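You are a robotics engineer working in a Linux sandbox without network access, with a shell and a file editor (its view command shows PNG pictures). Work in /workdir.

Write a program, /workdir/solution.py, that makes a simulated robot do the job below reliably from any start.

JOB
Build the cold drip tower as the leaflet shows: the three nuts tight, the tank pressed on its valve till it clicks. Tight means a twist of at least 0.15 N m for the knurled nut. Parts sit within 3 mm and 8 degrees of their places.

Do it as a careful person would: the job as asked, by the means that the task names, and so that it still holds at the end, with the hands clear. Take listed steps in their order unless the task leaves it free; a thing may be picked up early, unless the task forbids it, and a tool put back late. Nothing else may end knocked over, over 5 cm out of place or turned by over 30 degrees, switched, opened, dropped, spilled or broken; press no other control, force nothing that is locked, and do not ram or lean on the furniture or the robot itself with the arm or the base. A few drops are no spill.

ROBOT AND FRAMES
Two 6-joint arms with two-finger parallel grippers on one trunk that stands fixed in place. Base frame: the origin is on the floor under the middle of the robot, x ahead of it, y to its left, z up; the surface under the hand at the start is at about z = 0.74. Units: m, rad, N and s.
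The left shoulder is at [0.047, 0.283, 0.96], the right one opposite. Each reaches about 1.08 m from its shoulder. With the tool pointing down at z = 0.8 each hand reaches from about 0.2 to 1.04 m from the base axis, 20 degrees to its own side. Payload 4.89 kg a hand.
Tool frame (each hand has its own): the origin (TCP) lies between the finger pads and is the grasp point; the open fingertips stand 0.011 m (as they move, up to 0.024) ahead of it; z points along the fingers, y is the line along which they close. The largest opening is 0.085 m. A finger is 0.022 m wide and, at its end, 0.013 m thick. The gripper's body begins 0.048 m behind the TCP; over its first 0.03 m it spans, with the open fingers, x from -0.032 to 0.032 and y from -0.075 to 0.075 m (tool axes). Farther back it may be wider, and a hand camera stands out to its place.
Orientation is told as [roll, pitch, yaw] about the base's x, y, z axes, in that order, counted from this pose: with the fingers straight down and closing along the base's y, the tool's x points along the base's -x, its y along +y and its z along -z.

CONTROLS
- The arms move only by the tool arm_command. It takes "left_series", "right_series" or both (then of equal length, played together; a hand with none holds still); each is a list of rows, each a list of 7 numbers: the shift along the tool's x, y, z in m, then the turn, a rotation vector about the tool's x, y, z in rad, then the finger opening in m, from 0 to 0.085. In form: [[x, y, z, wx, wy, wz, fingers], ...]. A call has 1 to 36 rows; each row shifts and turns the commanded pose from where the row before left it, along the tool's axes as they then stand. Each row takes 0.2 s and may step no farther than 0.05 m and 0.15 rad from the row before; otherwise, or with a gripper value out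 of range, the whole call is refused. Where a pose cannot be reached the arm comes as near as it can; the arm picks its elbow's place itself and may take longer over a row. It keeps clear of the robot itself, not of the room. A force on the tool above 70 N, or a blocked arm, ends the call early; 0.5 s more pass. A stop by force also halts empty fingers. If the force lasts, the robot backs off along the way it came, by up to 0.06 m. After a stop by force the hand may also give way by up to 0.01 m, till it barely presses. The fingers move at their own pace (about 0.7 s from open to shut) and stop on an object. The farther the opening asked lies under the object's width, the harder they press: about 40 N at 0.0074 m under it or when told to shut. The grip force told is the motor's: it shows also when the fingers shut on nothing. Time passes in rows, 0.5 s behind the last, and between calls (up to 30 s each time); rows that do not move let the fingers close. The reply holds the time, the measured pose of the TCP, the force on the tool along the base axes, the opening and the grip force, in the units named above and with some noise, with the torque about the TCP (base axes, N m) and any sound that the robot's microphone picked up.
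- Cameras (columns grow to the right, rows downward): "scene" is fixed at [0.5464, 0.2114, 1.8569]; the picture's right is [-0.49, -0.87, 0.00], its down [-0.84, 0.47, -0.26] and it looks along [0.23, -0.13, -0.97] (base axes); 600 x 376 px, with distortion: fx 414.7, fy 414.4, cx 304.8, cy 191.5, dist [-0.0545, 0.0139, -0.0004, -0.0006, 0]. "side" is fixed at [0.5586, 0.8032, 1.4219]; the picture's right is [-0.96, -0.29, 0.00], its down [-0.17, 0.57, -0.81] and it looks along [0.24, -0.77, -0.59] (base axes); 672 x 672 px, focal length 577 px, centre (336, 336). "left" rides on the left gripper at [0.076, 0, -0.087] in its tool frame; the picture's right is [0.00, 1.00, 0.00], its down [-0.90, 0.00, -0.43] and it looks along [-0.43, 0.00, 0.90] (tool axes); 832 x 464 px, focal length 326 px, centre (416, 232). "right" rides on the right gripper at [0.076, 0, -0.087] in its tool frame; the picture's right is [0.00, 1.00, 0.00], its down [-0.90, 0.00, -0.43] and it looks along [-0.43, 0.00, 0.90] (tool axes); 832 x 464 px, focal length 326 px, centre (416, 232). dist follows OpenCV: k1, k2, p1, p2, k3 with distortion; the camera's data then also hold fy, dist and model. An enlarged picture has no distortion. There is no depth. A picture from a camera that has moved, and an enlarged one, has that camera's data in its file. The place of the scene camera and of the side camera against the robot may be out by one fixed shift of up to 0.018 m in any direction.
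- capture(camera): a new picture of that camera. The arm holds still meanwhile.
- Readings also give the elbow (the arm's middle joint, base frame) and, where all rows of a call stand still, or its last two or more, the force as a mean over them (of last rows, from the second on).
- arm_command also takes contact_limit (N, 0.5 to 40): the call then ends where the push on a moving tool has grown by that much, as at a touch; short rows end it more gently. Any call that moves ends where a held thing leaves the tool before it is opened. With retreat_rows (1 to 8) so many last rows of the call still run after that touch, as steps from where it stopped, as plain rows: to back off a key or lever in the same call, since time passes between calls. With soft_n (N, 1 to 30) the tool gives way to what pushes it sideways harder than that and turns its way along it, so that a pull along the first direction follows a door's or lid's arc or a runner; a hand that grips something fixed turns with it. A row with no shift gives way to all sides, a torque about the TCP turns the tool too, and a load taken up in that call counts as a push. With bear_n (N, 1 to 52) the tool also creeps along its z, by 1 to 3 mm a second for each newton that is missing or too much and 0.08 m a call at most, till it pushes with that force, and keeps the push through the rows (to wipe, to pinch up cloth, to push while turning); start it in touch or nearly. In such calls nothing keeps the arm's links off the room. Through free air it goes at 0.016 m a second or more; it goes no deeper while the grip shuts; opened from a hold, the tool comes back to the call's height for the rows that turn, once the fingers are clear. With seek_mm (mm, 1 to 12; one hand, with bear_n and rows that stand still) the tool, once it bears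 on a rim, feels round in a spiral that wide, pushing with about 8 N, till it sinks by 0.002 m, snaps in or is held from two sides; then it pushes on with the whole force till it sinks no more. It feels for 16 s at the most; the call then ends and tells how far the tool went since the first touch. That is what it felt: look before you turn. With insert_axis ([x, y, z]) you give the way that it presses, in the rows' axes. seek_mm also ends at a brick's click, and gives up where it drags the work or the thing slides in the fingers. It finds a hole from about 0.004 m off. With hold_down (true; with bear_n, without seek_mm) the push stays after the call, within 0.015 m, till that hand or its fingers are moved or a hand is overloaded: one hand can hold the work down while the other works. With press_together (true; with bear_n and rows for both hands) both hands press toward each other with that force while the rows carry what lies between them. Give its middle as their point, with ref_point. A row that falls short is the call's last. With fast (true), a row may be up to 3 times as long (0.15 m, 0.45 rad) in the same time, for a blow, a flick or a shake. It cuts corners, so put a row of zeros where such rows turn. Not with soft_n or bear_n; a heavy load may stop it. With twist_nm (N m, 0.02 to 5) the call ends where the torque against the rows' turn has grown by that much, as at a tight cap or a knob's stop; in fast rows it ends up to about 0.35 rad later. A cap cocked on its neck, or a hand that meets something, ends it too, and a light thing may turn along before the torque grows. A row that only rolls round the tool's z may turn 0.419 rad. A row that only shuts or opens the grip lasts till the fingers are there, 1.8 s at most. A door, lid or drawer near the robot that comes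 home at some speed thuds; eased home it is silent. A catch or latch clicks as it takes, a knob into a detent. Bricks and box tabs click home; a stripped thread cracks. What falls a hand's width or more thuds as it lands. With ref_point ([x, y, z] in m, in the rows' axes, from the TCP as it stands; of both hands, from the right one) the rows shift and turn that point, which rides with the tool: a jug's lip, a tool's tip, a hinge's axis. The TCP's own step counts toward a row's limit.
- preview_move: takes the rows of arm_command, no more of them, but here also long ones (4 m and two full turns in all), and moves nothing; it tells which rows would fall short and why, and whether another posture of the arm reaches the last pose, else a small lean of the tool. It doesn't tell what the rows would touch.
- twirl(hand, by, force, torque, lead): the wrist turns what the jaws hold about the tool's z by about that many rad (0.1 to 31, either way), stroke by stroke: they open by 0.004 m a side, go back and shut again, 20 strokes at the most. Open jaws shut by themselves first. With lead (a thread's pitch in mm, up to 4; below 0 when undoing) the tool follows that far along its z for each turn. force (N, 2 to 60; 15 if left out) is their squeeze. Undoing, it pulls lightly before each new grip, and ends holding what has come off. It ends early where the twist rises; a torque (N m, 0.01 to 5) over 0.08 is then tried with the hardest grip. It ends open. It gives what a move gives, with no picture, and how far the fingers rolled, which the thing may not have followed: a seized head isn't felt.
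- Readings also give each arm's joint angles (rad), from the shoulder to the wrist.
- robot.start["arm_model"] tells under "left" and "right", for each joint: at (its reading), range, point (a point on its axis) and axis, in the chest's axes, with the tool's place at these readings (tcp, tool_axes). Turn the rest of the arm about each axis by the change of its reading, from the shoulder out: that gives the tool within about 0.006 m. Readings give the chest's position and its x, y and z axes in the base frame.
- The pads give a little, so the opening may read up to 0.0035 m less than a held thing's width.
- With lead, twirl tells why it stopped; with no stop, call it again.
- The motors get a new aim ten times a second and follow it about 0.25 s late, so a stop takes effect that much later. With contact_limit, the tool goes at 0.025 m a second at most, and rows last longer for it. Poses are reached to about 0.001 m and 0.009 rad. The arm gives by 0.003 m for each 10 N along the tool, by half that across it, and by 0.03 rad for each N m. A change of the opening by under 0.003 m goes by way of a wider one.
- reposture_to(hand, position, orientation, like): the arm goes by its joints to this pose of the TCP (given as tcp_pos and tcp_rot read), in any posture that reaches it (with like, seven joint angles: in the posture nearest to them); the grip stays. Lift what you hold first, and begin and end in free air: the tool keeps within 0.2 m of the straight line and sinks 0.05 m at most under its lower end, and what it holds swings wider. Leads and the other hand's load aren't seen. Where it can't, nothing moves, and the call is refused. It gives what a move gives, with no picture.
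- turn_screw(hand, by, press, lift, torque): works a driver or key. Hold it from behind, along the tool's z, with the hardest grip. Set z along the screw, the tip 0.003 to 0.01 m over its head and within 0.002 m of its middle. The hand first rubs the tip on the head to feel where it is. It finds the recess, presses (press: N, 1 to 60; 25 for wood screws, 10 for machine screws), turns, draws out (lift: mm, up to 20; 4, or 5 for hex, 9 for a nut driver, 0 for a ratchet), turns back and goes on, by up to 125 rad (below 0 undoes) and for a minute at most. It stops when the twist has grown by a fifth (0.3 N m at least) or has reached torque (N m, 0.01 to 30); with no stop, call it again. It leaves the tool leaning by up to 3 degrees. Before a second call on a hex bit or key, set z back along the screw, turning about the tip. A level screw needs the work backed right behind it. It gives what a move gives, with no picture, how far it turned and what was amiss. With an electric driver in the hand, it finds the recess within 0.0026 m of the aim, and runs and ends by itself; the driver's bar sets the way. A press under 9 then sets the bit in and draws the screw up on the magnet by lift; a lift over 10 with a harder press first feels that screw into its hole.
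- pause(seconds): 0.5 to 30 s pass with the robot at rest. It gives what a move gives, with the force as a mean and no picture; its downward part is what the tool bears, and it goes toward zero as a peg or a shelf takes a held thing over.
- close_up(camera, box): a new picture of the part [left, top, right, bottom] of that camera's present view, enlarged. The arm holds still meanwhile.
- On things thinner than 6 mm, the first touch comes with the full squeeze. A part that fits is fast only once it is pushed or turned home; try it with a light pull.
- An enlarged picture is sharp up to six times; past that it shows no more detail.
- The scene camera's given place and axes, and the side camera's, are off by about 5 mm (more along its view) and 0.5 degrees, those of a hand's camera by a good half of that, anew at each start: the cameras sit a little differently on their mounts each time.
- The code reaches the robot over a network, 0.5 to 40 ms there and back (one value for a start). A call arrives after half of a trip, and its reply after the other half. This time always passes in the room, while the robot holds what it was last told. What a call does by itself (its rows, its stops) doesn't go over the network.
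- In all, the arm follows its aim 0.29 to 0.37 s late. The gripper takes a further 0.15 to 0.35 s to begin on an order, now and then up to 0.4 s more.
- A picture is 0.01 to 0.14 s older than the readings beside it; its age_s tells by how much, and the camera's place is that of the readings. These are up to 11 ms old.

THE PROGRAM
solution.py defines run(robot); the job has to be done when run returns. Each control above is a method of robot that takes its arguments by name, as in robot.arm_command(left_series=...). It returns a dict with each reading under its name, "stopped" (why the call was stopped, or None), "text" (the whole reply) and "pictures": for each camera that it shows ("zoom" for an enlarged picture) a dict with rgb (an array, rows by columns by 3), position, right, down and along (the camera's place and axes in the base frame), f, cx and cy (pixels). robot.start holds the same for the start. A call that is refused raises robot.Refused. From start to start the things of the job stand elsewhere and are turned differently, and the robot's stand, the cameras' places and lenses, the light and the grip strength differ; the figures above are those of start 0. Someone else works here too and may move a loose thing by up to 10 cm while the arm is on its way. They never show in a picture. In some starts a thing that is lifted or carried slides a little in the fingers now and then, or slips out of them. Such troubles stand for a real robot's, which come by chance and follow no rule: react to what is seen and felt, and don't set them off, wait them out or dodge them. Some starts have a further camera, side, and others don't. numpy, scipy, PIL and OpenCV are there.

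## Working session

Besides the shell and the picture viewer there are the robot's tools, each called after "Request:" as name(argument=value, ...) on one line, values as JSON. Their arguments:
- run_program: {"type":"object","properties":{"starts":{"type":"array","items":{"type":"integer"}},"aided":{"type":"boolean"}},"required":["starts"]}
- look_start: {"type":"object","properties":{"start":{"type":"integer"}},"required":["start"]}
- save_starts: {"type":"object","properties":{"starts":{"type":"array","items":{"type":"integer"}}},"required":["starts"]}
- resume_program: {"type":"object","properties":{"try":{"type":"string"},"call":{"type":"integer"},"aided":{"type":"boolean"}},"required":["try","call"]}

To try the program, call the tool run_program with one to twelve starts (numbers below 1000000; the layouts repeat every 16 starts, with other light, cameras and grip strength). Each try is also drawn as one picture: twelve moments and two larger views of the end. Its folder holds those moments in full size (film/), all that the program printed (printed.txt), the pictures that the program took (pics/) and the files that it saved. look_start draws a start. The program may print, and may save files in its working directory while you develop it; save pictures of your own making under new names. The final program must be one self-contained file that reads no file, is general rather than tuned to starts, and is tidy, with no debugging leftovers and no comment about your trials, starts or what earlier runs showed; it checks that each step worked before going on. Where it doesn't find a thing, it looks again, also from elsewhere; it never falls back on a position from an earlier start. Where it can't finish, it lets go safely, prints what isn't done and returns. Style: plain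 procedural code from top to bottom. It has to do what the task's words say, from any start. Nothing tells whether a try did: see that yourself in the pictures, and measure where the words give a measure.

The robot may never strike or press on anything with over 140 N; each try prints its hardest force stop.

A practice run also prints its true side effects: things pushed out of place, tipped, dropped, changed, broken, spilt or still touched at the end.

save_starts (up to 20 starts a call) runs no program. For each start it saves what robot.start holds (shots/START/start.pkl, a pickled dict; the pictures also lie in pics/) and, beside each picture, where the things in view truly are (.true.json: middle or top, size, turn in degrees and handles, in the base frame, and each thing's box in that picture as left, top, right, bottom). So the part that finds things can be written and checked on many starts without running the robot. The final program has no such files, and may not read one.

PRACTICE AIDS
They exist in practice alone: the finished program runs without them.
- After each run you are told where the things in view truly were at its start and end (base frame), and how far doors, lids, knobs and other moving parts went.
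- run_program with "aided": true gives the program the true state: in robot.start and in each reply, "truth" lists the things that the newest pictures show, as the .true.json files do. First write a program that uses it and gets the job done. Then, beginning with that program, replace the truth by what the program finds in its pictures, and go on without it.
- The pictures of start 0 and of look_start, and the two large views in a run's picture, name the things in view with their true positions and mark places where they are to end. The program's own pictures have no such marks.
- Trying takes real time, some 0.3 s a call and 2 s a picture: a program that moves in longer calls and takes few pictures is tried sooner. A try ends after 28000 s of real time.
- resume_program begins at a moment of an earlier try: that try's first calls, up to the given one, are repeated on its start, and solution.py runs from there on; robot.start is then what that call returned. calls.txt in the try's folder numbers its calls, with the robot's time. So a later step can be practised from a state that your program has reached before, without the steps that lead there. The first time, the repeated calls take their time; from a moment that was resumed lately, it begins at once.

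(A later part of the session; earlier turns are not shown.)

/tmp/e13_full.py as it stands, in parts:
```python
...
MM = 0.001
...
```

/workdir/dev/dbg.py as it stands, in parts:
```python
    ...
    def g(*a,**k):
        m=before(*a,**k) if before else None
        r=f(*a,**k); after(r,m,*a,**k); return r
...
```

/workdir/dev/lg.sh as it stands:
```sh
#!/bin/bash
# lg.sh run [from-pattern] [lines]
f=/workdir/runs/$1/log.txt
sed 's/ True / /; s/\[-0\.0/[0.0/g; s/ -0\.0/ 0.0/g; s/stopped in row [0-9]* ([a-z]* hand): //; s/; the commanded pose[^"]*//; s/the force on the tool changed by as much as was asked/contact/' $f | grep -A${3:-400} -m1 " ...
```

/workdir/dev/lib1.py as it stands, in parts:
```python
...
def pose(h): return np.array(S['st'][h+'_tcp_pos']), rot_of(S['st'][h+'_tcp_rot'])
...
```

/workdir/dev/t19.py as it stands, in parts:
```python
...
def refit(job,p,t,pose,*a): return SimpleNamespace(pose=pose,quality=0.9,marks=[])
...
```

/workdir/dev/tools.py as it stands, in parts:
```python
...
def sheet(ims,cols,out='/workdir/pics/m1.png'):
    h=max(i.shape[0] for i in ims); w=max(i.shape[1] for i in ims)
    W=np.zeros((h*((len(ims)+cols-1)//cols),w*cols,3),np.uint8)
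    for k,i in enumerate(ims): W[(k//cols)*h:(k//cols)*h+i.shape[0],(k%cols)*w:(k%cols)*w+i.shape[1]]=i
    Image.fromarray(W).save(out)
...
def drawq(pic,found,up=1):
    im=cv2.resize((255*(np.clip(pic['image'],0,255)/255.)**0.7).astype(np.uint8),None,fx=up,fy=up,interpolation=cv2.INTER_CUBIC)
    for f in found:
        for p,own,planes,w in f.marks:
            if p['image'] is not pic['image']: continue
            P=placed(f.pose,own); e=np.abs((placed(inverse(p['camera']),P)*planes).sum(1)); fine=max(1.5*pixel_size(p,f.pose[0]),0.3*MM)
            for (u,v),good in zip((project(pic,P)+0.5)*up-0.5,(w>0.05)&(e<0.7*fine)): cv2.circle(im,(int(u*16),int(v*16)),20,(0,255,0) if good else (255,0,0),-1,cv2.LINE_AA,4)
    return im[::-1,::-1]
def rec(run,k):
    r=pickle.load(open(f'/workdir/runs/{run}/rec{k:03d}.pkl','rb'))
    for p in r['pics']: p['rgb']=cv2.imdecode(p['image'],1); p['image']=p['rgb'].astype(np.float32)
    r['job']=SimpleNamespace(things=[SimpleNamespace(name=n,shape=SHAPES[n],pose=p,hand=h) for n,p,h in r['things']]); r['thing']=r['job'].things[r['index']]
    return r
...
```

```bash
cd /workdir; grep -h SURVEY runs/029_*/log.txt runs/028_*/log.txt | cut -c6-100; dev/lg.sh 029_start179 "MOVE pale leg" 75 175 | grep -v "STATE\|hover\|TW\|roll\|pressed\| ! \|  dl" | tail -n 32; python3 - <<'E'
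exec(open('dev/tools.py').read())
ims=[]
for k in (47,48):
    r=rec('029_start179',k); job=r['job']
    leg=min([t for t in job.things if t.name=='pale leg'],key=lambda t:np.linalg.norm(t.pose[0][:2]-r['thing'].pose[0][:2]))
    f=refit(job,r['pics'],leg,leg.pose,0.7*MM,0.003,0.02); print(f.quality,leg.pose[0],f.pose[0]); g=refit(job,r['pics'],leg,leg.pose,2*MM,0.003,0.02); print(g.quality,g.pose[0])
    ims+=[drawq(p,[f]) for p in r['pics']]
sheet(ims,2)
E
```

```text
SURVEY b86 d87 p91 d91 d91 d90 p94 p94 p94 c80 c94 t89 l90 v85 n76 n74 n83 p90 s86 cpu 38 [0.2 
SURVEY b84 d80 p85 d91 d87 d87 p93 p90 p79 c83 c81 t87 l87 v82 n87 n85 n69 p83 s96 cpu 44 [-2.9
SURVEY b92 d95 p96 d94 d91 d93 p92 p91 p94 c88 c95 t86 l94 v93 n89 n88 n87 p96 s94 cpu 37 [1.4 
SURVEY b93 d96 p96 d95 d93 d94 p97 p95 p98 c91 c96 t90 l99 v94 n86 n86 n89 p96 s94 cpu 30 [0.2 
SURVEY b90 d93 p98 d91 d91 d87 p91 p92 p91 c88 c79 t86 l98 v95 n85 n88 n90 p94 s95 cpu 27 [-1.6
SURVEY b91 d92 p91 d94 d94 d95 p95 p95 p95 c89 c95 t91 l93 v97 n85 n85 n91 p96 s92 cpu 27 [0.8 
SURVEY b81 d88 p90 d92 d92 d93 p94 p95 p93 c83 c86 t82 l87 v83 n85 n84 n73 p85 s88 cpu 38 [0.9 
SURVEY b92 d92 p98 d94 d95 d91 p98 p94 p93 c86 c91 t91 l95 v89 n86 n86 n90 p97 s96 cpu 26 [-2.9
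SURVEY b90 d89 p90 d95 d93 d93 p96 p94 p97 c89 c90 t92 l95 v81 n88 n85 n77 p92 s94 cpu 28 [2.2 
SURVEY b94 d92 p90 d92 d93 d93 p94 p94 p93 c82 c91 t88 l95 v88 n86 n85 n84 p91 s97 cpu 29 [-1.8
SURVEY b83 d91 p89 d88 d88 d88 p94 p92 p88 c80 c83 t84 l85 v77 n84 n77 n85 p86 s89 cpu 32 [2.1 
SURVEY b93 d94 p97 d94 d92 d91 p93 p92 p94 c86 c87 t92 l95 v92 n90 n87 n90 p95 s93 cpu 28 [-1.4
SURVEY b91 d94 p94 d94 d93 d94 p94 p94 p96 c88 c94 t85 l96 v95 n87 n84 n88 p91 s92 cpu 32 [2.0 
SURVEY b95 d94 p98 d95 d94 d93 p96 p96 p94 c88 c86 t90 l99 v96 n88 n87 n88 p94 s98 cpu 30 [1.9 
SURVEY b89 d92 p97 d93 d92 d94 p97 p94 p96 c90 c91 t89 l96 v90 n89 n88 n85 p96 s93 cpu 31 [-3.0
SURVEY b88 d86 p88 d92 d91 d89 p91 p90 p91 c84 c96 t79 l90 v88 n82 n87 n88 p89 s91 cpu 29 [0.3 
SURVEY b90 d92 p98 d92 d90 d90 p95 p92 p92 c88 c81 t89 l94 v84 n83 n81 n89 p89 s89 cpu 28 [-0.1
SURVEY b94 d95 p97 d96 d94 d95 p98 p96 p97 c89 c85 t92 l93 v92 n92 n88 n89 p92 s93 cpu 27 [-0.1
SURVEY b91 d95 p97 d94 d93 d91 p93 p96 p95 c85 c91 t90 l95 v88 n87 n83 n88 p96 s97 cpu 29 [-2.0
SURVEY b90 d88 p95 d92 d92 d89 p93 p93 p94 c85 c90 t88 l93 v84 n82 n91 n91 p87 s95 cpu 28 [0.8 
SURVEY  cpu 61 [-2.2 0.9 -8.0 1.6 0.2 -1.0] [2.2 2.0 -2.2 -2.5 4.8 2.7]
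SURVEY b96 d94 p96 d94 d94 d92 p94 p94 p95 c88 c88 t87 l97 v89 n89 n85 n87 p94 s96 cpu 27 [-1.3
SURVEY b94 d95 p96 d95 d94 d95 p95 p96 p98 c87 c91 t91 l97 v91 n87 n89 n91 p95 s94 cpu 32 [-0.7
SURVEY b93 d94 p96 d94 d93 d92 p97 p94 p96 c85 c84 t93 l99 v89 n88 n85 n86 p95 s95 cpu 28 [4.4 
 732 == MOVE pale deck [708.1 329.2 761.8] y-89.9 l0.4 to [772.0 69.6 954.7] y-89.9 l0.0
 750   pick left tilt 45 w62  gap 0.0601 22.5
 761   meas40 H75 d100 p98 p91 p93 moved [0.2 -1.2 -1.2] seat moved [0.1 -0.8 -0.5] off [-0.5 2.9 35.3] y-1.8 l0.3 TRUE[0.2 0.9 0.4] y-92 l0
 767   meas41 H85 d92 p99 p91 p97 moved [0.2 -0.1 -0.2] seat moved [0.1 -0.1 0.1] off [0.4 0.0 24.6] y-0.1 l0.2 TRUE[0.2 0.2 0.1] y-90 l0
 777   lower [0.6 0.6 0.1] from [0.3 -0.2 24.9] F [0.3, -0.7, 0.1] stop
 780   meas42 p81 d97 p93 p87 p96 moved [0.4 0.6 0.2] seat moved [-0.1 -0.1 0.2] off [0.6 0.7 0.0] y-0.2 l0.2 TRUE[0.2 0.7 0.5] y-90 l0
 780   => pale deck [772.7 69.3 954.5] y-90.2 l0.2 seat [0.6 0.7 0.0]
 780 == MOVE nut [1019.1 10.6 740.1] y0.0 l0.8 to [828.1 68.8 971.5] y90.3 l0.0
 804   pick right tilt 45 w24  gap 0.0219 22.6
 812   meas43 H92 p71 p92 moved [1.6 1.3 -0.3] seat moved [-0.2 0.5 0.1] off [1.8 1.7 18.2] y0.0 l0.7 
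 817   meas44 H93 p68 p97 moved [0.5 0.3 -0.2] seat moved [0.1 0.0 0.3] off [0.8 0.3 6.4] y0.0 l0.5 
 826   lower [-0.8 0.3 -1.5] from [-0.1 0.6 7.8] F [-0.1, 0.4, 0.5] stop
 830   meas45 n69 p75 p100 moved [-0.7 -0.4 -1.4] seat moved [0.1 -1.4 0.1] off [-0.7 0.9 -1.6] y0.0 l0.9 
 830   => nut [827.3 68.9 970.5] y-0.2 l0.9 seat [-0.7 0.9 -1.6]
 830 == TIGHTEN push 12 dl69:-90 pl69:-90 pd69:-91
1016   meas46 n86 p77 moved [1.1 0.0 0.5] seat moved [-0.3 0.4 -0.1] off [-0.2 -0.2 -0.7] y0.0 l0.3 
1016   => tight dl69:-94 pl69:-95 pd69:-89
1016 == MOVE nut [726.3 -196.7 743.6] y-75.1 l1.8 to [751.5 117.5 971.2] y91.4 l0.0
1036   pick right tilt 15 w24  gap 0.0236 25.6
1046   meas47 H90 p80 p45 moved [-0.3 -0.7 0.8] seat moved [-0.1 -0.1 -0.3] off [-1.0 -1.8 18.8] y0.0 l0.4 TRUE[0.6 0.4 0.3] y-140 l1
1050   meas48 H92 p85 p54 moved [-0.3 -0.4 0.0] seat moved [-0.1 0.0 0.0] off [-0.1 -0.6 7.1] y0.0 l0.2 TRUE[0.8 0.1 0.0] y-140 l1
1056   lower [-1.1 -0.4 5.2] from [-0.4 0.3 7.7] F [0.4, -1.3, 0.7] stop
1058   meas49 H91 p78 p48 moved [0.3 0.2 0.3] seat moved [0.7 0.1 -0.2] off [-0.8 -1.1 11.0] y0.0 l0.3 TRUE[-0.2 0.6 0.2] y-140 l1
1066   meas50 H90 p85 p46 moved [-0.2 0.0 0.0] seat moved [-0.1 -0.1 -0.2] off [-0.2 0.8 7.3] y0.0 l0.3 TRUE[0.3 0.8 0.1] y-140 l1
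1074   lower [-0.2 -0.4 6.0] from [-0.3 0.4 7.6] F [-0.5, 0.0, 0.5] stop
1076   meas51 H92 p81 p44 moved [0.0 -0.1 0.1] seat moved [0.3 0.0 -0.3] off [-0.8 -0.4 10.2] y0.0 l0.3 TRUE[0.6 1.0 0.6] y-140 l1
1080   meas52 H86 p81 p53 moved [-0.3 0.1 -0.3] seat moved [0.0 0.0 -0.1] off [-0.7 0.9 7.1] y0.0 l0.3 TRUE[0.5 0.6 0.7] y-140 l1
1085   lower [0.3 0.5 6.4] from [0.5 0.8 7.5] F [-0.5, -0.6, 0.5] stop
1086   meas53 H91 p81 p47 moved [0.7 0.1 -0.1] seat moved [0.3 0.0 -0.1] off [-0.3 0.0 10.9] y0.0 l0.4 TRUE[-0.2 0.6 0.1] y-140 l1
1091   meas54 H86 p81 p45 moved [-0.5 0.0 0.2] seat moved [0.0 0.0 -0.1] off [-0.2 -0.7 7.5] y0.0 l0.2 TRUE[0.6 0.3 0.6] y-140 l1
1098   lower [0.8 -0.3 6.7] from [0.1 -0.7 8.2] F [0.4, 0.2, 0.4] stop
1099   meas55 H89 p81 p45 moved [0.3 0.0 -0.2] seat moved [0.2 0.0 -0.3] off [0.8 -0.2 10.4] y0.0 l0.3 TRUE[0.5 0.8 0.0] y-140 l1
0.7238805970149254 [0.75192001 0.11642522 0.86894667] [0.75245796 0.11730325 0.86927132]
0.9185185185185185 [0.7520667  0.12004152 0.86938753]
0.6068376068376068 [0.75186127 0.11641052 0.86891268] [0.75227027 0.11629857 0.86941698]
0.923728813559322 [0.75157117 0.11991836 0.8695693 ]
```

```bash
cd /workdir/dev; wc -l p[0-8]*_*.py dbg.py x1.py; cat mk.sh; cat p0_head.py p3_arm.py
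```

```text
   63 p0_head.py
  121 p1_shapes.py
  162 p2_fit.py
  260 p3_arm.py
   80 p4_look.py
  154 p4b_find.py
  145 p5_grasp.py
  153 p6_survey.py
  309 p7_handle.py
  148 p8_steps.py
   84 dbg.py
   34 x1.py
 1713 total
#!/bin/bash
cd /workdir; cat dev/p[0-8]*_*.py "$@" > solution.py; python3 -c "compile(open('solution.py').read(),'s','exec')"
"""Builds the cold drip tower in the order of its leaflet, with both arms and both hand cameras."""
from types import SimpleNamespace

import cv2
import numpy as np
from scipy import ndimage
from scipy.spatial.distance import cdist
from scipy.spatial.transform import Rotation

MM = 0.001
EYE = np.eye(3)
UP = EYE[2]
TABLE = 0.74
SIDE = {'left': 1, 'right': -1}
OTHER = {'left': 'right', 'right': 'left'}


# ---------------------------------------------------------------- poses: (position, rotation matrix)

def turn(vector):
    return Rotation.from_rotvec(vector).as_matrix()


def turn_of(matrix):
    return Rotation.from_matrix(matrix).as_rotvec()


def unit(v):
    return v / np.maximum(np.linalg.norm(v, axis=-1, keepdims=True), 1e-12)


def upright(x, y, z, yaw=0.0):
    return np.array([x, y, z], float), turn(UP * yaw)


def chain(a, b):
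    return a[0] + a[1] @ b[0], a[1] @ b[1]


def inverse(a):
    return -a[1].T @ a[0], a[1].T


def shifted(pose, by):
    return pose[0] + by, pose[1]


def placed(pose, points):
    return np.asarray(points) @ pose[1].T + pose[0]


def yaw_of(pose):
    return np.arctan2(pose[1][1, 0], pose[1][0, 0])


def lean_of(pose):
    return np.arccos(np.clip(pose[1][2, 2], -1, 1))


def wrap(angle, period=2 * np.pi):
    return (angle + period / 2) % period - period / 2


# ---------------------------------------------------------------- reach and clearance

FINGERS_DOWN = np.diag([-1.0, 1.0, -1.0])
CAMERA = np.array([0.0767, 0, -0.0863]), Rotation.from_matrix([[0, -0.9027, -0.4304], [1, 0, 0], [0, -0.4304, 0.9027]]).as_matrix()
OPEN = 0.085
UPPER_ARM, FOREARM, LONGEST = 0.425, 0.392, 0.813


def fingertip(gap):
    """How far the fingertips stand ahead of the TCP at this opening."""
    return np.sqrt(0.05715 ** 2 - (gap / 2 - 0.0059) ** 2) - 0.033


def hand_balls(gap):
    """Balls (x, y, z, radius) in the tool frame that fill the gripper and its camera."""
    y, z = gap / 2 / MM, fingertip(gap) / MM
    half = [(x, y + 3.5, z - back, 4) for x in (-8, 0, 8) for back in (3, 10, 18, 26, 34)]
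    half += [(x, y + 8.5, z - back, 5) for x in (-5, 5) for back in (12, 22, 32)]
    half += [(0, y + 8, z - 47, 14), (0, y + 24, z - 50, 12), (0, y / 2 + 10, z / 2 - 62, 18), (0, 12, -65, 19), (0, 28, -88, 21)]
    half += [(x, 68, -back, 9) for x in (-7, 7) for back in (41, 55, 70, 85)]
    body = [(82, 0, -98, 23), (50, 0, -117, 13), (-44, 0, -101, 27)] + [(0, 0, -back, 41) for back in (128, 165, 205, 242, 268)]
    return np.array(half + [(x, -y, z, r) for x, y, z, r in half] + body) * MM


def shape_balls(shape):
    """Small balls spread over a shape."""
    points = []
    for prism in shape:
        kind, x, y, half_x, _, _, z0, z1 = prism
        if kind != HOLE:
            rim = outline(prism)[0]
            rim = rim[::len(rim) // int(np.clip(half_x / 0.003, 4, 22))]
            rim = np.vstack([rim, (rim[::2] + [x, y]) / 2, [[x, y]]]) if half_x > 0.03 else rim
            points += [np.column_stack([rim, np.full(len(rim), z)]) for z in np.linspace(z0, z1, 2 + int((z1 - z0) / 0.03))]
    points = np.vstack(points)
    return np.column_stack([points, np.zeros(len(points))])


def arm_axes(hand, tips, ways):
    """For TCP places and tool directions: the shoulder, the wrist, the normal of the arm's plane, and the wrist's middle link."""
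    shoulder = np.array([0.06, 0.42 * SIDE[hand], 0.96])
    wrist = tips - 0.242 * ways
    out = wrist - shoulder
    bearing = np.arctan2(out[:, 1], out[:, 0]) + SIDE[hand] * np.arcsin(np.minimum(0.134 / np.hypot(out[:, 0], out[:, 1]), 1))
    across = np.column_stack([-np.sin(bearing), np.cos(bearing), np.zeros(len(out))])
    return shoulder, wrist, across, unit(np.cross(ways, across))


def postures_of(hand, poses):
    """Poses as rows of place, tool direction and roll of the last joint; such rows can be blended."""
    tips, frames = np.array([p for p, _ in poses]), np.array([r for _, r in poses])
    link = arm_axes(hand, tips, frames[:, :, 2])[3]
    roll = np.arctan2((link * frames[:, :, 1]).sum(1), -(link * frames[:, :, 0]).sum(1))
    return np.column_stack([tips, frames[:, :, 2], roll])


def frames_of(hand, postures):
    ways, roll = unit(postures[:, 3:6]), postures[:, 6:]
    link = arm_axes(hand, postures[:, :3], ways)[3]
    x = -np.cos(roll) * link - np.sin(roll) * np.cross(ways, link)
    return np.stack([x, np.cross(ways, x), ways], 2)


def body_balls(hand, postures, balls):
    """Centres and radii of the balls of hand and arm in each posture, and how far within reach each posture is."""
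    frames = frames_of(hand, postures)
    shoulder, wrist, across, link = arm_axes(hand, postures[:, :3], frames[:, :, 2])
    outward, bend = across * SIDE[hand], wrist - 0.1 * link
    end = bend + 0.134 * outward
    length = np.linalg.norm(end - shoulder, axis=1, keepdims=True)
    cosine = np.clip((UPPER_ARM ** 2 + length ** 2 - FOREARM ** 2) / (2 * UPPER_ARM * length), -1, 1)
    elbow = shoulder + UPPER_ARM * (cosine * (end - shoulder) + np.sqrt(1 - cosine ** 2) * np.cross(end - shoulder, across)) / length
    arm = [wrist - 0.05 * link, bend, bend - 0.025 * link, bend + 0.05 * outward, bend + 0.1 * outward, end + 0.025 * outward]
    arm += [end + (elbow - end) * k / 7 for k in range(8)] + [elbow - 0.138 * outward]
    centres = np.concatenate([postures[:, None, :3] + balls[:, :3] @ frames.transpose(0, 2, 1), np.stack(arm, 1)], 1)
    radii = np.concatenate([balls[:, 3], [0.045, 0.047, 0.053, 0.056, 0.06, 0.06] + [0.07] * 9])
    spare = np.min([LONGEST - length[:, 0], length[:, 0] - 0.3, 0.2 * (2.9 - np.abs(postures[:, 6])),
                    0.2 * (0.9 - np.abs((frames[:, :, 2] * across).sum(1)))], 0)
    return centres, radii, spare


def parts_distance(job, points, skip=()):
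    """The distance from points to all parts that stand about but those to skip, up to 0.14 m."""
    distance = np.full(points.shape[:-1], 0.14)
    for thing in job.things:
        if thing.pose is not None and not thing.hand and all(thing is not other for other in skip):
            local = placed(inverse(thing.pose), points)
            near = prism_distance(bounds(thing.shape), local) < distance
            if near.any():
                own = np.min([prism_distance(prism, local[near]) for prism in thing.shape if prism[0] != HOLE], 0)
                distance[near] = np.minimum(distance[near], own)
    return distance


def room_distance(job, points, skip=()):
    """The distance from points to the table, the wall, the leaning leaflet and the parts."""
    x, y, z = np.moveaxis(points, -1, 0)
    leaflet = np.maximum(0.85 * (job.leaflet - x) + 0.52 * (z - TABLE), 0.05 - y)
    return np.min([np.maximum(z - TABLE, 0.57 - x), 1.24 - x, leaflet, parts_distance(job, points, skip)], 0)


def loaded_balls(job, hand):
    """The balls of a hand as it is now, with what it holds."""
    balls = [hand_balls(max(job.reply[hand + '_finger_gap'], job.gap[hand]))]
    for thing in job.things:
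        if thing.hand == hand:
            load = shape_balls(thing.shape)
            balls.append(np.column_stack([placed(thing.grasp, load[:, :3]), load[:, 3]]))
    return np.vstack(balls)


def arm_now(job, hand):
    centres, radii, _ = body_balls(hand, postures_of(hand, [job.aim[hand]]), loaded_balls(job, hand))
    return centres[0], radii


def clearance(job, hand, postures, balls, skip=(), other=None):
    """For each posture: the room left round hand and arm, and the reach to spare. other holds the other arm's balls."""
    centres, radii, spare = body_balls(hand, postures, balls)
    room = np.full(len(postures), -1.0)
    good = spare > -0.01
    if good.any():
        room[good] = (room_distance(job, centres[good], skip) - radii).min(1)
    if good.any() and other is not None:
        mine, theirs = radii > 0.008, other[1] > 0.008
        apart = cdist(centres[good][:, mine].reshape(-1, 3), other[0][theirs]) - other[1][theirs]
        room[good] = np.minimum(room[good], (apart.min(1).reshape(good.sum(), -1) - radii[mine]).min(1) - 0.03)
    return room, spare


def blend(corners, stride=0.02):
    """Postures at even steps along the straight pieces between corner postures."""
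    pieces = [corners[:1]]
    for a, b in zip(corners, corners[1:]):
        pieces.append(np.linspace(a, b, 2 + int(travel_length(b - a) / stride))[1:])
    return np.vstack(pieces)


def travel_length(step):
    return np.maximum(np.linalg.norm(step[..., :3], axis=-1), 0.4 * np.linalg.norm(step[..., 3:], axis=-1))


def vias_near(end, far, size, random):
    """Postures above and round one end of a way, some of them turned towards its other end."""
    vias = end + (far - end) * random.random((40, 1)) ** 3 * 0.5
    vias[:, :3] += size * random.random((40, 1)) * (UP + random.random((40, 1)) * random.normal([-0.5, 0, -0.5], [0.8, 0.8, 0.4], (40, 3)))
    vias[:, 3] += 2 * size * random.random(40) ** 3
    vias[:, 3:6] = unit(vias[:, 3:6])
    return vias


def find_path(job, hand, goal):
    """The corner postures of a short way to the goal that stays within reach and well clear of everything, or None.

    A part that is carried stays over the table.
    """
    random = np.random.default_rng(0)
    ends, balls, other = postures_of(hand, [job.aim[hand], goal]), loaded_balls(job, hand), arm_now(job, OTHER[hand])
    end_room, end_spare = clearance(job, hand, ends, balls, other=other)
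    nearest = min(0.66, ends[:, 0].min()) if any(thing.hand == hand for thing in job.things) else 0

    def is_free(start, stop):
        postures = blend(np.array([start, stop]))
        away = np.linalg.norm(postures[:, None, :3] - ends[:, :3], axis=2)
        needed = np.minimum(margin, (end_room - MM + 0.25 * np.maximum(away - 0.02, 0)).min(1))
        return (stop[0] >= nearest and (body_balls(hand, postures, balls[:1])[2] >= min(0, end_spare.min() - MM)).all()
                and (clearance(job, hand, postures, balls, other=other)[0] >= needed).all())

    if end_room[1] < -MM:
        return None
    for margin, size in ((0.035, 0.15), (0.025, 0.25), (0.014, 0.3), (0.005, 0.3)):
        if is_free(*ends):
            return ends
        firsts, lasts = ([end] + [via for via in vias_near(end, far, size, random) if is_free(end, via)] for end, far in (ends, ends[::-1]))
        paths = np.array([[ends[0], first, last, ends[1]] for first in firsts for last in lasts])
        order = np.argsort(travel_length(np.diff(paths, axis=1)).sum(1))
        for corners in paths[order[np.unique(np.geomspace(1, len(order), 60).astype(int)) - 1]]:
            if is_free(*corners[1:3]):
                return corners
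    return None


# ---------------------------------------------------------------- moving the arms

def tool_pose(job, hand):
    """The measured pose of a TCP."""
    return np.array(job.reply[hand + '_tcp_pos']), Rotation.from_euler('xyz', job.reply[hand + '_tcp_rot']).as_matrix() @ FINGERS_DOWN


def take_reply(job, hand, reply, resync=False):
    """Keeps the readings; after a call that didn't run as given, the commanded pose is the measured one."""
    job.reply = reply
    now = tool_pose(job, hand)
    astray = np.linalg.norm(now[0] - job.aim[hand][0]) > 0.008 or np.linalg.norm(turn_of(now[1].T @ job.aim[hand][1])) > 0.03
    if resync or astray or reply['stopped'] or 'short by' in reply['text']:
        job.aim[hand] = now
    for thing in job.things:
        if thing.hand == hand:
            thing.pose = chain(now, thing.grasp)
            if 'snap' in reply['text'] or 'click' in reply['text']:
                job.clicked.add(thing.name)


def follow(job, hand, poses, rest=0, **options):
    """Runs through the poses, one a row, and then rests for some rows. Returns why it was stopped, or None."""
    poses = list(poses) + [poses[-1]] * rest
    for first in range(0, len(poses), 36):
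        rows = []
        for pose in poses[first:first + 36]:
            shift, rotation = chain(inverse(job.aim[hand]), pose)
            rows.append([float(v) for v in (*shift, *turn_of(rotation), job.gap[hand])])
            job.aim[hand] = pose
        take_reply(job, hand, job.robot.arm_command(**{hand + '_series': rows}, **options))
        if job.reply['stopped'] or job.aim[hand] is not pose:
            return job.reply['stopped'] or 'the arm fell short'
    return None


def straight(job, hand, goal, stride=0.02, **options):
    """Moves the TCP to a pose on a straight line."""
    start = job.aim[hand]
    shift, spin = goal[0] - start[0], turn_of(start[1].T @ goal[1])
    count = 1 + int(max(np.linalg.norm(shift) / stride, np.linalg.norm(spin) / min(10 * stride, 0.14)))
    return follow(job, hand, [(start[0] + shift * k, start[1] @ turn(spin * k)) for k in np.arange(1, count + 1) / count], **options)


def travel(job, hand, goal, rest=2):
    """Moves the TCP to a pose round all that is in the way. Tells whether it got there."""
    corners = find_path(job, hand, goal)
    if corners is None:
        return False
    postures = blend(corners, 0.03 if any(thing.hand == hand for thing in job.things) else 0.045)
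    poses = list(zip(postures[:, :3], frames_of(hand, postures)))
    rows = []
    for a, b in zip(poses, poses[1:]):
        spin = turn_of(a[1].T @ b[1])
        count = 1 + int(np.linalg.norm(spin) / 0.145)
        rows += [(a[0] + (b[0] - a[0]) * k, a[1] @ turn(spin * k)) for k in np.arange(1, count + 1) / count]
    return follow(job, hand, rows, rest) is None


def settle(job, hand, goal, point=np.zeros(3)):
    """Brings a point of the tool's frame as near to its goal as the motors' small steps allow."""
    for allowed in np.linspace(0.4, 0.8, 7) * MM:
        now = tool_pose(job, hand)
        error, spin = placed(goal, point) - placed(now, point), turn_of(goal[1] @ now[1].T)
        spin *= np.abs(spin) > 12 * allowed
        if np.linalg.norm(error * [1, 1, 0.3]) < allowed and not spin.any():
            return
        frame = turn(0.75 * spin) @ job.aim[hand][1]
        straight(job, hand, (placed(job.aim[hand], point) + 0.8 * error - frame @ point, frame), rest=1)


def grip(job, hand, gap):
    """Sets the opening and returns what it then reads."""
    job.gap[hand] = float(np.clip(gap, 0, OPEN))
    follow(job, hand, [job.aim[hand]])
    return job.reply[hand + '_finger_gap']
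```

```bash
cd /workdir/dev; cat p7_handle.py
```

```text
# ---------------------------------------------------------------- places, and measuring a part against its place

def place_on(supports, height, depth, force, turns=24, at=(0, 0), tilt=1.0, short=3, fall=0):
    """A place on one part or on three legs.

    In mm: its height over them, the length of the joint, how far short the part may stop, and how far it must be
    left to slide by itself. force is the push allowed, turns the number of turns in which the part fits.
    """
    return SimpleNamespace(supports=supports, seat=np.array([*at, height]) * MM, depth=depth * MM, short=(short + fall) * MM,
                           fall=fall * MM, force=force, turns=turns, tilt=tilt)


def place_at(pose, turns, tilt=1.0):
    """A place on the table or on a tray."""
    return SimpleNamespace(supports=[], pose=pose, depth=0.0, short=0.015, fall=0.0, force=6, turns=turns, tilt=tilt)


def seat_of(place):
    """The pose that a part has in its place, as the supports now stand."""
    points = np.array([placed(support.pose, place.seat) for support in place.supports])
    if len(points) == 3:
        posts = np.column_stack([POSTS, np.zeros(3)]) * MM
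        own, seen = posts - posts.mean(0), points - points.mean(0)
        yaw = np.arctan2(np.cross(own, seen)[:, 2].sum(), (own * seen).sum())
        return upright(*(points.mean(0) - turn(UP * yaw) @ posts.mean(0)), yaw)
    return upright(*points[0], yaw_of(place.supports[0].pose)) if len(points) else place.pose


def off_seat(thing, place):
    return chain(inverse(seat_of(place)), thing.pose)


def target_for(thing, place):
    """The part's pose in its place, in the fitting turn that is nearest to its present one."""
    spin = yaw_of(off_seat(thing, place))
    return chain(seat_of(place), upright(0, 0, 0, spin - wrap(spin, 2 * np.pi / place.turns) * (place.turns < 24)))


def sits(thing, place):
    off = off_seat(thing, place)
    return (np.abs(off[0]) < ([0.005, 0.005, 0.0035] if place.supports else 0.008)).all() and lean_of(off) < 0.08


def fit_held(job, pictures, thing):
    """Fits a part in the fingers, where it may have slid or swung round the line of the grip."""
    centre, axes = tool_pose(job, thing.hand)
    spread = [2.5 * MM, 0.7 * MM, 3 * MM, 0.02, 0.08, 0.03]
    found = fit(pictures, thing.shape, thing.pose, spread, blockers_of(job, [thing]), axes, centre)
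    for swing in (-0.25, 0.25, -0.5, 0.5, 0):
        if found.quality < SEEN:
            pose = chain((centre, axes @ turn([0, swing, 0])), thing.grasp)
            other = fit(pictures, thing.shape, pose, np.array(spread) * 1.5, blockers_of(job, [thing]), axes, centre)
            found = other if other.quality > found.quality else found
    return found


def mark_apart(job, pictures, thing, found, shift):
    """Lets each picture find the edges of a fitted part for itself, as two views never quite agree."""
    if len(pictures) > 1:
        fits = [fit([picture], thing.shape, found.pose, [shift] * 3 + [0] * 3, blockers_of(job, [thing])) for picture in pictures]
        found.marks = [mark for one in fits for mark in one.marks]


def measure(job, thing, place, hands):
    """Looks at a part and its supports from these hands and corrects their poses. Tells whether the part was seen."""
    tower = [other for other in job.things if other.built]
    anchors = [other for other in tower if other.name in ANGULAR[:3]][-1:] if place.supports else []
    parts = anchors + [support for support in place.supports if all(support is not anchor for anchor in anchors)]
    points = np.vstack([points_of(other) for other in [thing] + parts])
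    pictures = [look(job, hand, points[points[:, 2] > thing.pose[0][2] - 0.06]) for hand in hands]
    own = fit_held(job, pictures, thing) if thing.hand else refit(job, pictures, thing, thing.pose, 1.5 * MM, 0.03, 0.02)
    if own.quality < SEEN:
        return False
    thing.pose, pairs = own.pose, [(thing, own)]
    mark_apart(job, pictures, thing, own, 1.2 * MM)
    for other in parts:
        whole = any(other is anchor for anchor in anchors)
        found = refit(job, pictures, other, other.pose, (1.5 if whole else 0.7) * MM, 0.003, 0.02)
        if found.quality > SEEN:
            change = chain(found.pose, inverse(other.pose))
            for member in tower if whole else [other]:
                member.pose = chain(change, member.pose)
            if not whole:
                mark_apart(job, pictures, other, found, 0.7 * MM)
            pairs.append((other, found))
    spreads = [[MM, MM, MM, 0.02, 0.02, 0.02]] + [[MM, MM, MM, 0.003, 0.003, 0.02]] * (len(pairs) - 1)
    adjust([found for _, found in pairs], spreads, MOUNT_SPREAD / 8)
    for other, found in pairs:
        other.pose = found.pose
    if thing.hand:
        thing.grasp = chain(inverse(tool_pose(job, thing.hand)), thing.pose)
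    return True


# ---------------------------------------------------------------- picking up and putting in

def holds(job, thing):
    """Tells whether the part is still between the fingers; if it isn't, it counts as loose again."""
    if thing.hand and job.reply[thing.hand + '_finger_gap'] < thing.width - 0.007:
        thing.hand = None
    return thing.hand is not None


def hover_over(job, thing, hand, option):
    """Brings the open hand over a part and looks at it from there. Tells whether it is where it was thought to be."""
    stand_back(job, OTHER[hand])
    job.gap[hand] = option.opening
    if not travel(job, hand, shifted(chain(thing.pose, option.pose), UP * hover_height(thing))):
        stand_back(job, hand)
        thing.barred.append(chain(thing.pose, option.pose))
        return False
    pictures = [look(job, hand, points_of(thing), 0.012)]
    level = upright(*thing.pose[0], yaw_of(thing.pose)) if lean_of(thing.pose) < 0.15 else thing.pose
    near = refit(job, pictures, thing, level, 1.8 * MM, 0.005, 0.03)
    far = refit(job, pictures, thing, thing.pose, 4 * MM, 0.12, 0.1)
    found = far if far.quality > near.quality + 0.05 else near
    if found.quality < SEEN:
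        look_again(job, thing)
        return False
    ray, sunk = placed(found.pose, middle_of(thing)) - pictures[0]['camera'][0], thing.pose[0][2] - found.pose[0][2]
    thing.pose = shifted(found.pose, ray * sunk / ray[2] * (abs(sunk) < 3.5 * MM))  # one view says little about depth
    return True


def pick_up(job, thing, hand, option):
    """Takes the part that the hand hovers over. Tells whether it has it."""
    rest, goal, rise = thing.pose, chain(thing.pose, option.pose), UP * hover_height(thing)
    straight(job, hand, shifted(goal, rise), rest=1)
    if not straight(job, hand, shifted(goal, 0.007 * UP), 0.005, rest=1, contact_limit=4):
        settle(job, hand, shifted(goal, 0.007 * UP))
        straight(job, hand, shifted(job.aim[hand], -0.007 * UP), 0.002, contact_limit=3)
    if tool_pose(job, hand)[0][2] > goal[0][2] + 0.003:
        thing.barred.append(goal)
    elif abs(grip(job, hand, option.width - 0.011) + 0.002 - option.width) < 0.0045:
        thing.hand, thing.width, thing.grasp = hand, option.width, chain(inverse(tool_pose(job, hand)), rest)
        thing.grasp[0][1] = inverse(option.pose)[0][1]
        straight(job, hand, shifted(job.aim[hand], 0.035 * UP), 0.005, rest=2)
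        if holds(job, thing):
            return True
        thing.pose = rest
    grip(job, hand, option.opening)
    straight(job, hand, shifted(goal, rise), 0.008)
    return False


def let_go(job, thing, hand):
    """Opens the fingers and lifts them clear."""
    thing.hand = None
    grip(job, hand, thing.width + (0.005 if thing.name == 'pale deck' else 0.009))
    straight(job, hand, shifted(job.aim[hand], UP * hover_height(thing)), 0.008, rest=1)


def second_view(job, hand, goal, rise, joint):
    """Brings the other hand's camera to look at a joint from the side, clear of the hand's way down to its goal.

    Returns the hands whose cameras see the joint.
    """
    own = unit((chain(goal, CAMERA)[0] - joint) * [1, 1, 0])
    lifts = postures_of(hand, [shifted(goal, UP * rise * k) for k in (0, 0.5, 1)])
    centres, radii, _ = body_balls(hand, lifts, hand_balls(job.gap[hand] + 0.02))
    there = watch(job, OTHER[hand], joint, (12, 22), (0.28, 0.34), lambda way: np.linalg.norm(np.cross(way, own), axis=1),
                  other=(centres.reshape(-1, 3), np.tile(radii, 3)))
    return [hand, OTHER[hand]] if there else [hand]


def bring_over(job, thing, place):
    """Carries a part to just over its place and measures it there. Returns the hands whose cameras see it, or None."""
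    hand = thing.hand
    for attempt in range(3):
        place.pose = seat_of(place)
        cost, pose = best_placing(job, hand, thing, inverse(thing.grasp), thing.width, place)
        goal, hands = chain(pose, inverse(thing.grasp)), [hand]
        stand_back(job, OTHER[hand])
        if cost == np.inf or not travel(job, hand, shifted(goal, UP * (place.depth + 0.014))) or not holds(job, thing):
            return None
        if place.supports:
            hands = second_view(job, hand, goal, max(place.depth + 0.03, hover_height(thing)), pose[0] + UP * (place.depth + 0.005))
        if measure(job, thing, place, hands) and lean_of(off_seat(thing, place)) < 0.09 or attempt == 2 and not place.supports:
            return hands
    return None


def line_up(job, thing, place, aside):
    """Holds a part straight over its place, close above the first touch."""
    goal = chain(shifted(target_for(thing, place), UP * (place.depth + 0.0025) + aside), inverse(thing.grasp))
    straight(job, thing.hand, shifted(goal, UP * max(job.aim[thing.hand][0][2] - goal[0][2], 0)), 0.005)
    straight(job, thing.hand, goal, 0.004, rest=1)
    settle(job, thing.hand, goal, thing.grasp[0])


def lower(job, thing, place):
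    """Lowers a part till it bears. Returns how far over its place it stopped."""
    way = thing.pose[0][2] - seat_of(place)[0][2] - (place.fall or -0.006)
    straight(job, thing.hand, shifted(job.aim[thing.hand], -UP * way), 0.0012, rest=1, contact_limit=place.force)
    return thing.pose[0][2] - seat_of(place)[0][2]


def put_in(job, thing, place, hands):
    """Sets a held part into its place. Where it catches, it is lifted, measured anew and tried a little to one side;
    a pale leg, whose square socket can't be seen, is turned a little instead.
    """
    unwind = upright(0, 0, 0, -np.copysign(0.26, postures_of(thing.hand, [job.aim[thing.hand]])[0, 6]))
    for attempt in range(8):
        aside = np.zeros(3)
        if attempt > 1 and thing.name == 'pale leg':
            thing.grasp, thing.pose = chain(thing.grasp, unwind), chain(thing.pose, unwind)
        elif attempt > 1:
            aside = turn(UP * 2.4 * attempt)[0] * (0.6 + 0.15 * attempt) * MM
        line_up(job, thing, place, aside)
        if not holds(job, thing):
            return False
        if place.supports and measure(job, thing, place, hands):
            line_up(job, thing, place, aside)
        if lower(job, thing, place) < place.short:
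            return True
        straight(job, thing.hand, shifted(job.aim[thing.hand], UP * (place.depth + 0.006 - off_seat(thing, place)[0][2])), 0.003)
        if not holds(job, thing):
            return False
        measure(job, thing, place, hands)
    return False


def move(job, thing, place):
    """Takes a part to a place and checks that it sits there. Tells whether it does."""
    for _ in range(8):
        if not holds(job, thing):
            place.pose = seat_of(place)
            choice = choose_grasp(job, thing, place)
            if choice is None:
                return False
            if not hover_over(job, thing, *choice):
                continue
            if place.supports and sits(thing, place):
                return True
            if not pick_up(job, thing, *choice):
                continue
        hands = bring_over(job, thing, place)
        if hands and (put_in(job, thing, place, hands) or not holds(job, thing)):
            let_go(job, thing, hands[0])
            thing.pose = target_for(thing, place)
            if lean_of(thing.pose) > 1 or (measure(job, thing, place, hands) and sits(thing, place)):
                return True
        elif holds(job, thing):
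            return False
        else:
            look_again(job, thing)
    return False


# ---------------------------------------------------------------- making fast

def close_in(job, thing, tilt, higher=0.0):
    """Brings an open hand, tilted this far at most, down round a part in the tower. Returns the hand."""
    thing.pose = upright(*thing.pose[0])
    for _ in range(3):
        choice = choose_grasp(job, thing, place_at(thing.pose, 24, tilt))
        if choice:
            hand, option = choice
            goal, job.gap[hand] = shifted(chain(thing.pose, option.pose), UP * higher), option.opening
            stand_back(job, OTHER[hand])
            if travel(job, hand, shifted(goal, UP * hover_height(thing))):
                straight(job, hand, goal, 0.005, rest=1, contact_limit=4)
                settle(job, hand, goal)
                thing.width = option.width
                return hand
            thing.barred.append(goal)
    raise RuntimeError(f'the {thing.name} is out of reach')


def sits_after(job, thing, place, hand):
    """Lifts the hand off a part in the tower, and tells whether both cameras then see the part in its place."""
    let_go(job, thing, hand)
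    return measure(job, thing, place, second_view(job, hand, job.aim[hand], 0, thing.pose[0] + 0.008 * UP)) and sits(thing, place)


def twirl(job, hand):
    """Spins a nut down its thread for a while. Tells whether it has come tight."""
    take_reply(job, hand, job.robot.twirl(hand=hand, by=26, force=20, torque=0.22, lead=1.0), resync=True)
    return 'twist' in job.reply['text']


def tighten(job, nut, deck):
    """Screws a nut that sits on a leg's stud down on the deck till it is tight."""
    post = min(POSTS, key=lambda at: np.linalg.norm(placed(deck.pose, np.array([*at, 0]) * MM) - nut.pose[0]))
    for _ in range(3):
        hand = close_in(job, nut, 0, 3.5 * MM)
        height = job.aim[hand][0][2]
        tight = twirl(job, hand) or twirl(job, hand) or twirl(job, hand)
        sunk = height - job.aim[hand][0][2]
        nut.pose = shifted(nut.pose, -UP * sunk * tight)
        if (sits_after(job, nut, place_on([deck], 10.5, 0, 0, at=post), hand) or sunk > 4.5 * MM) and tight:
            return
    raise RuntimeError('a nut does not come tight')


def press_home(job, tank, place):
    """Presses the tank on the valve, harder each time, unless it has already clicked."""
    for force in (12, 20, 30):
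        if 'tank' not in job.clicked:
            hand = close_in(job, tank, 1.0)
            grip(job, hand, tank.width - 0.011)
            tank.hand, tank.grasp = hand, chain(inverse(tool_pose(job, hand)), tank.pose)
            straight(job, hand, shifted(job.aim[hand], -0.014 * UP), 0.001, rest=1, contact_limit=force)
            if not sits_after(job, tank, place, hand):
                job.clicked.discard('tank')
    if 'tank' not in job.clicked:
        print('The tank was pressed down, but no click was heard.')
```

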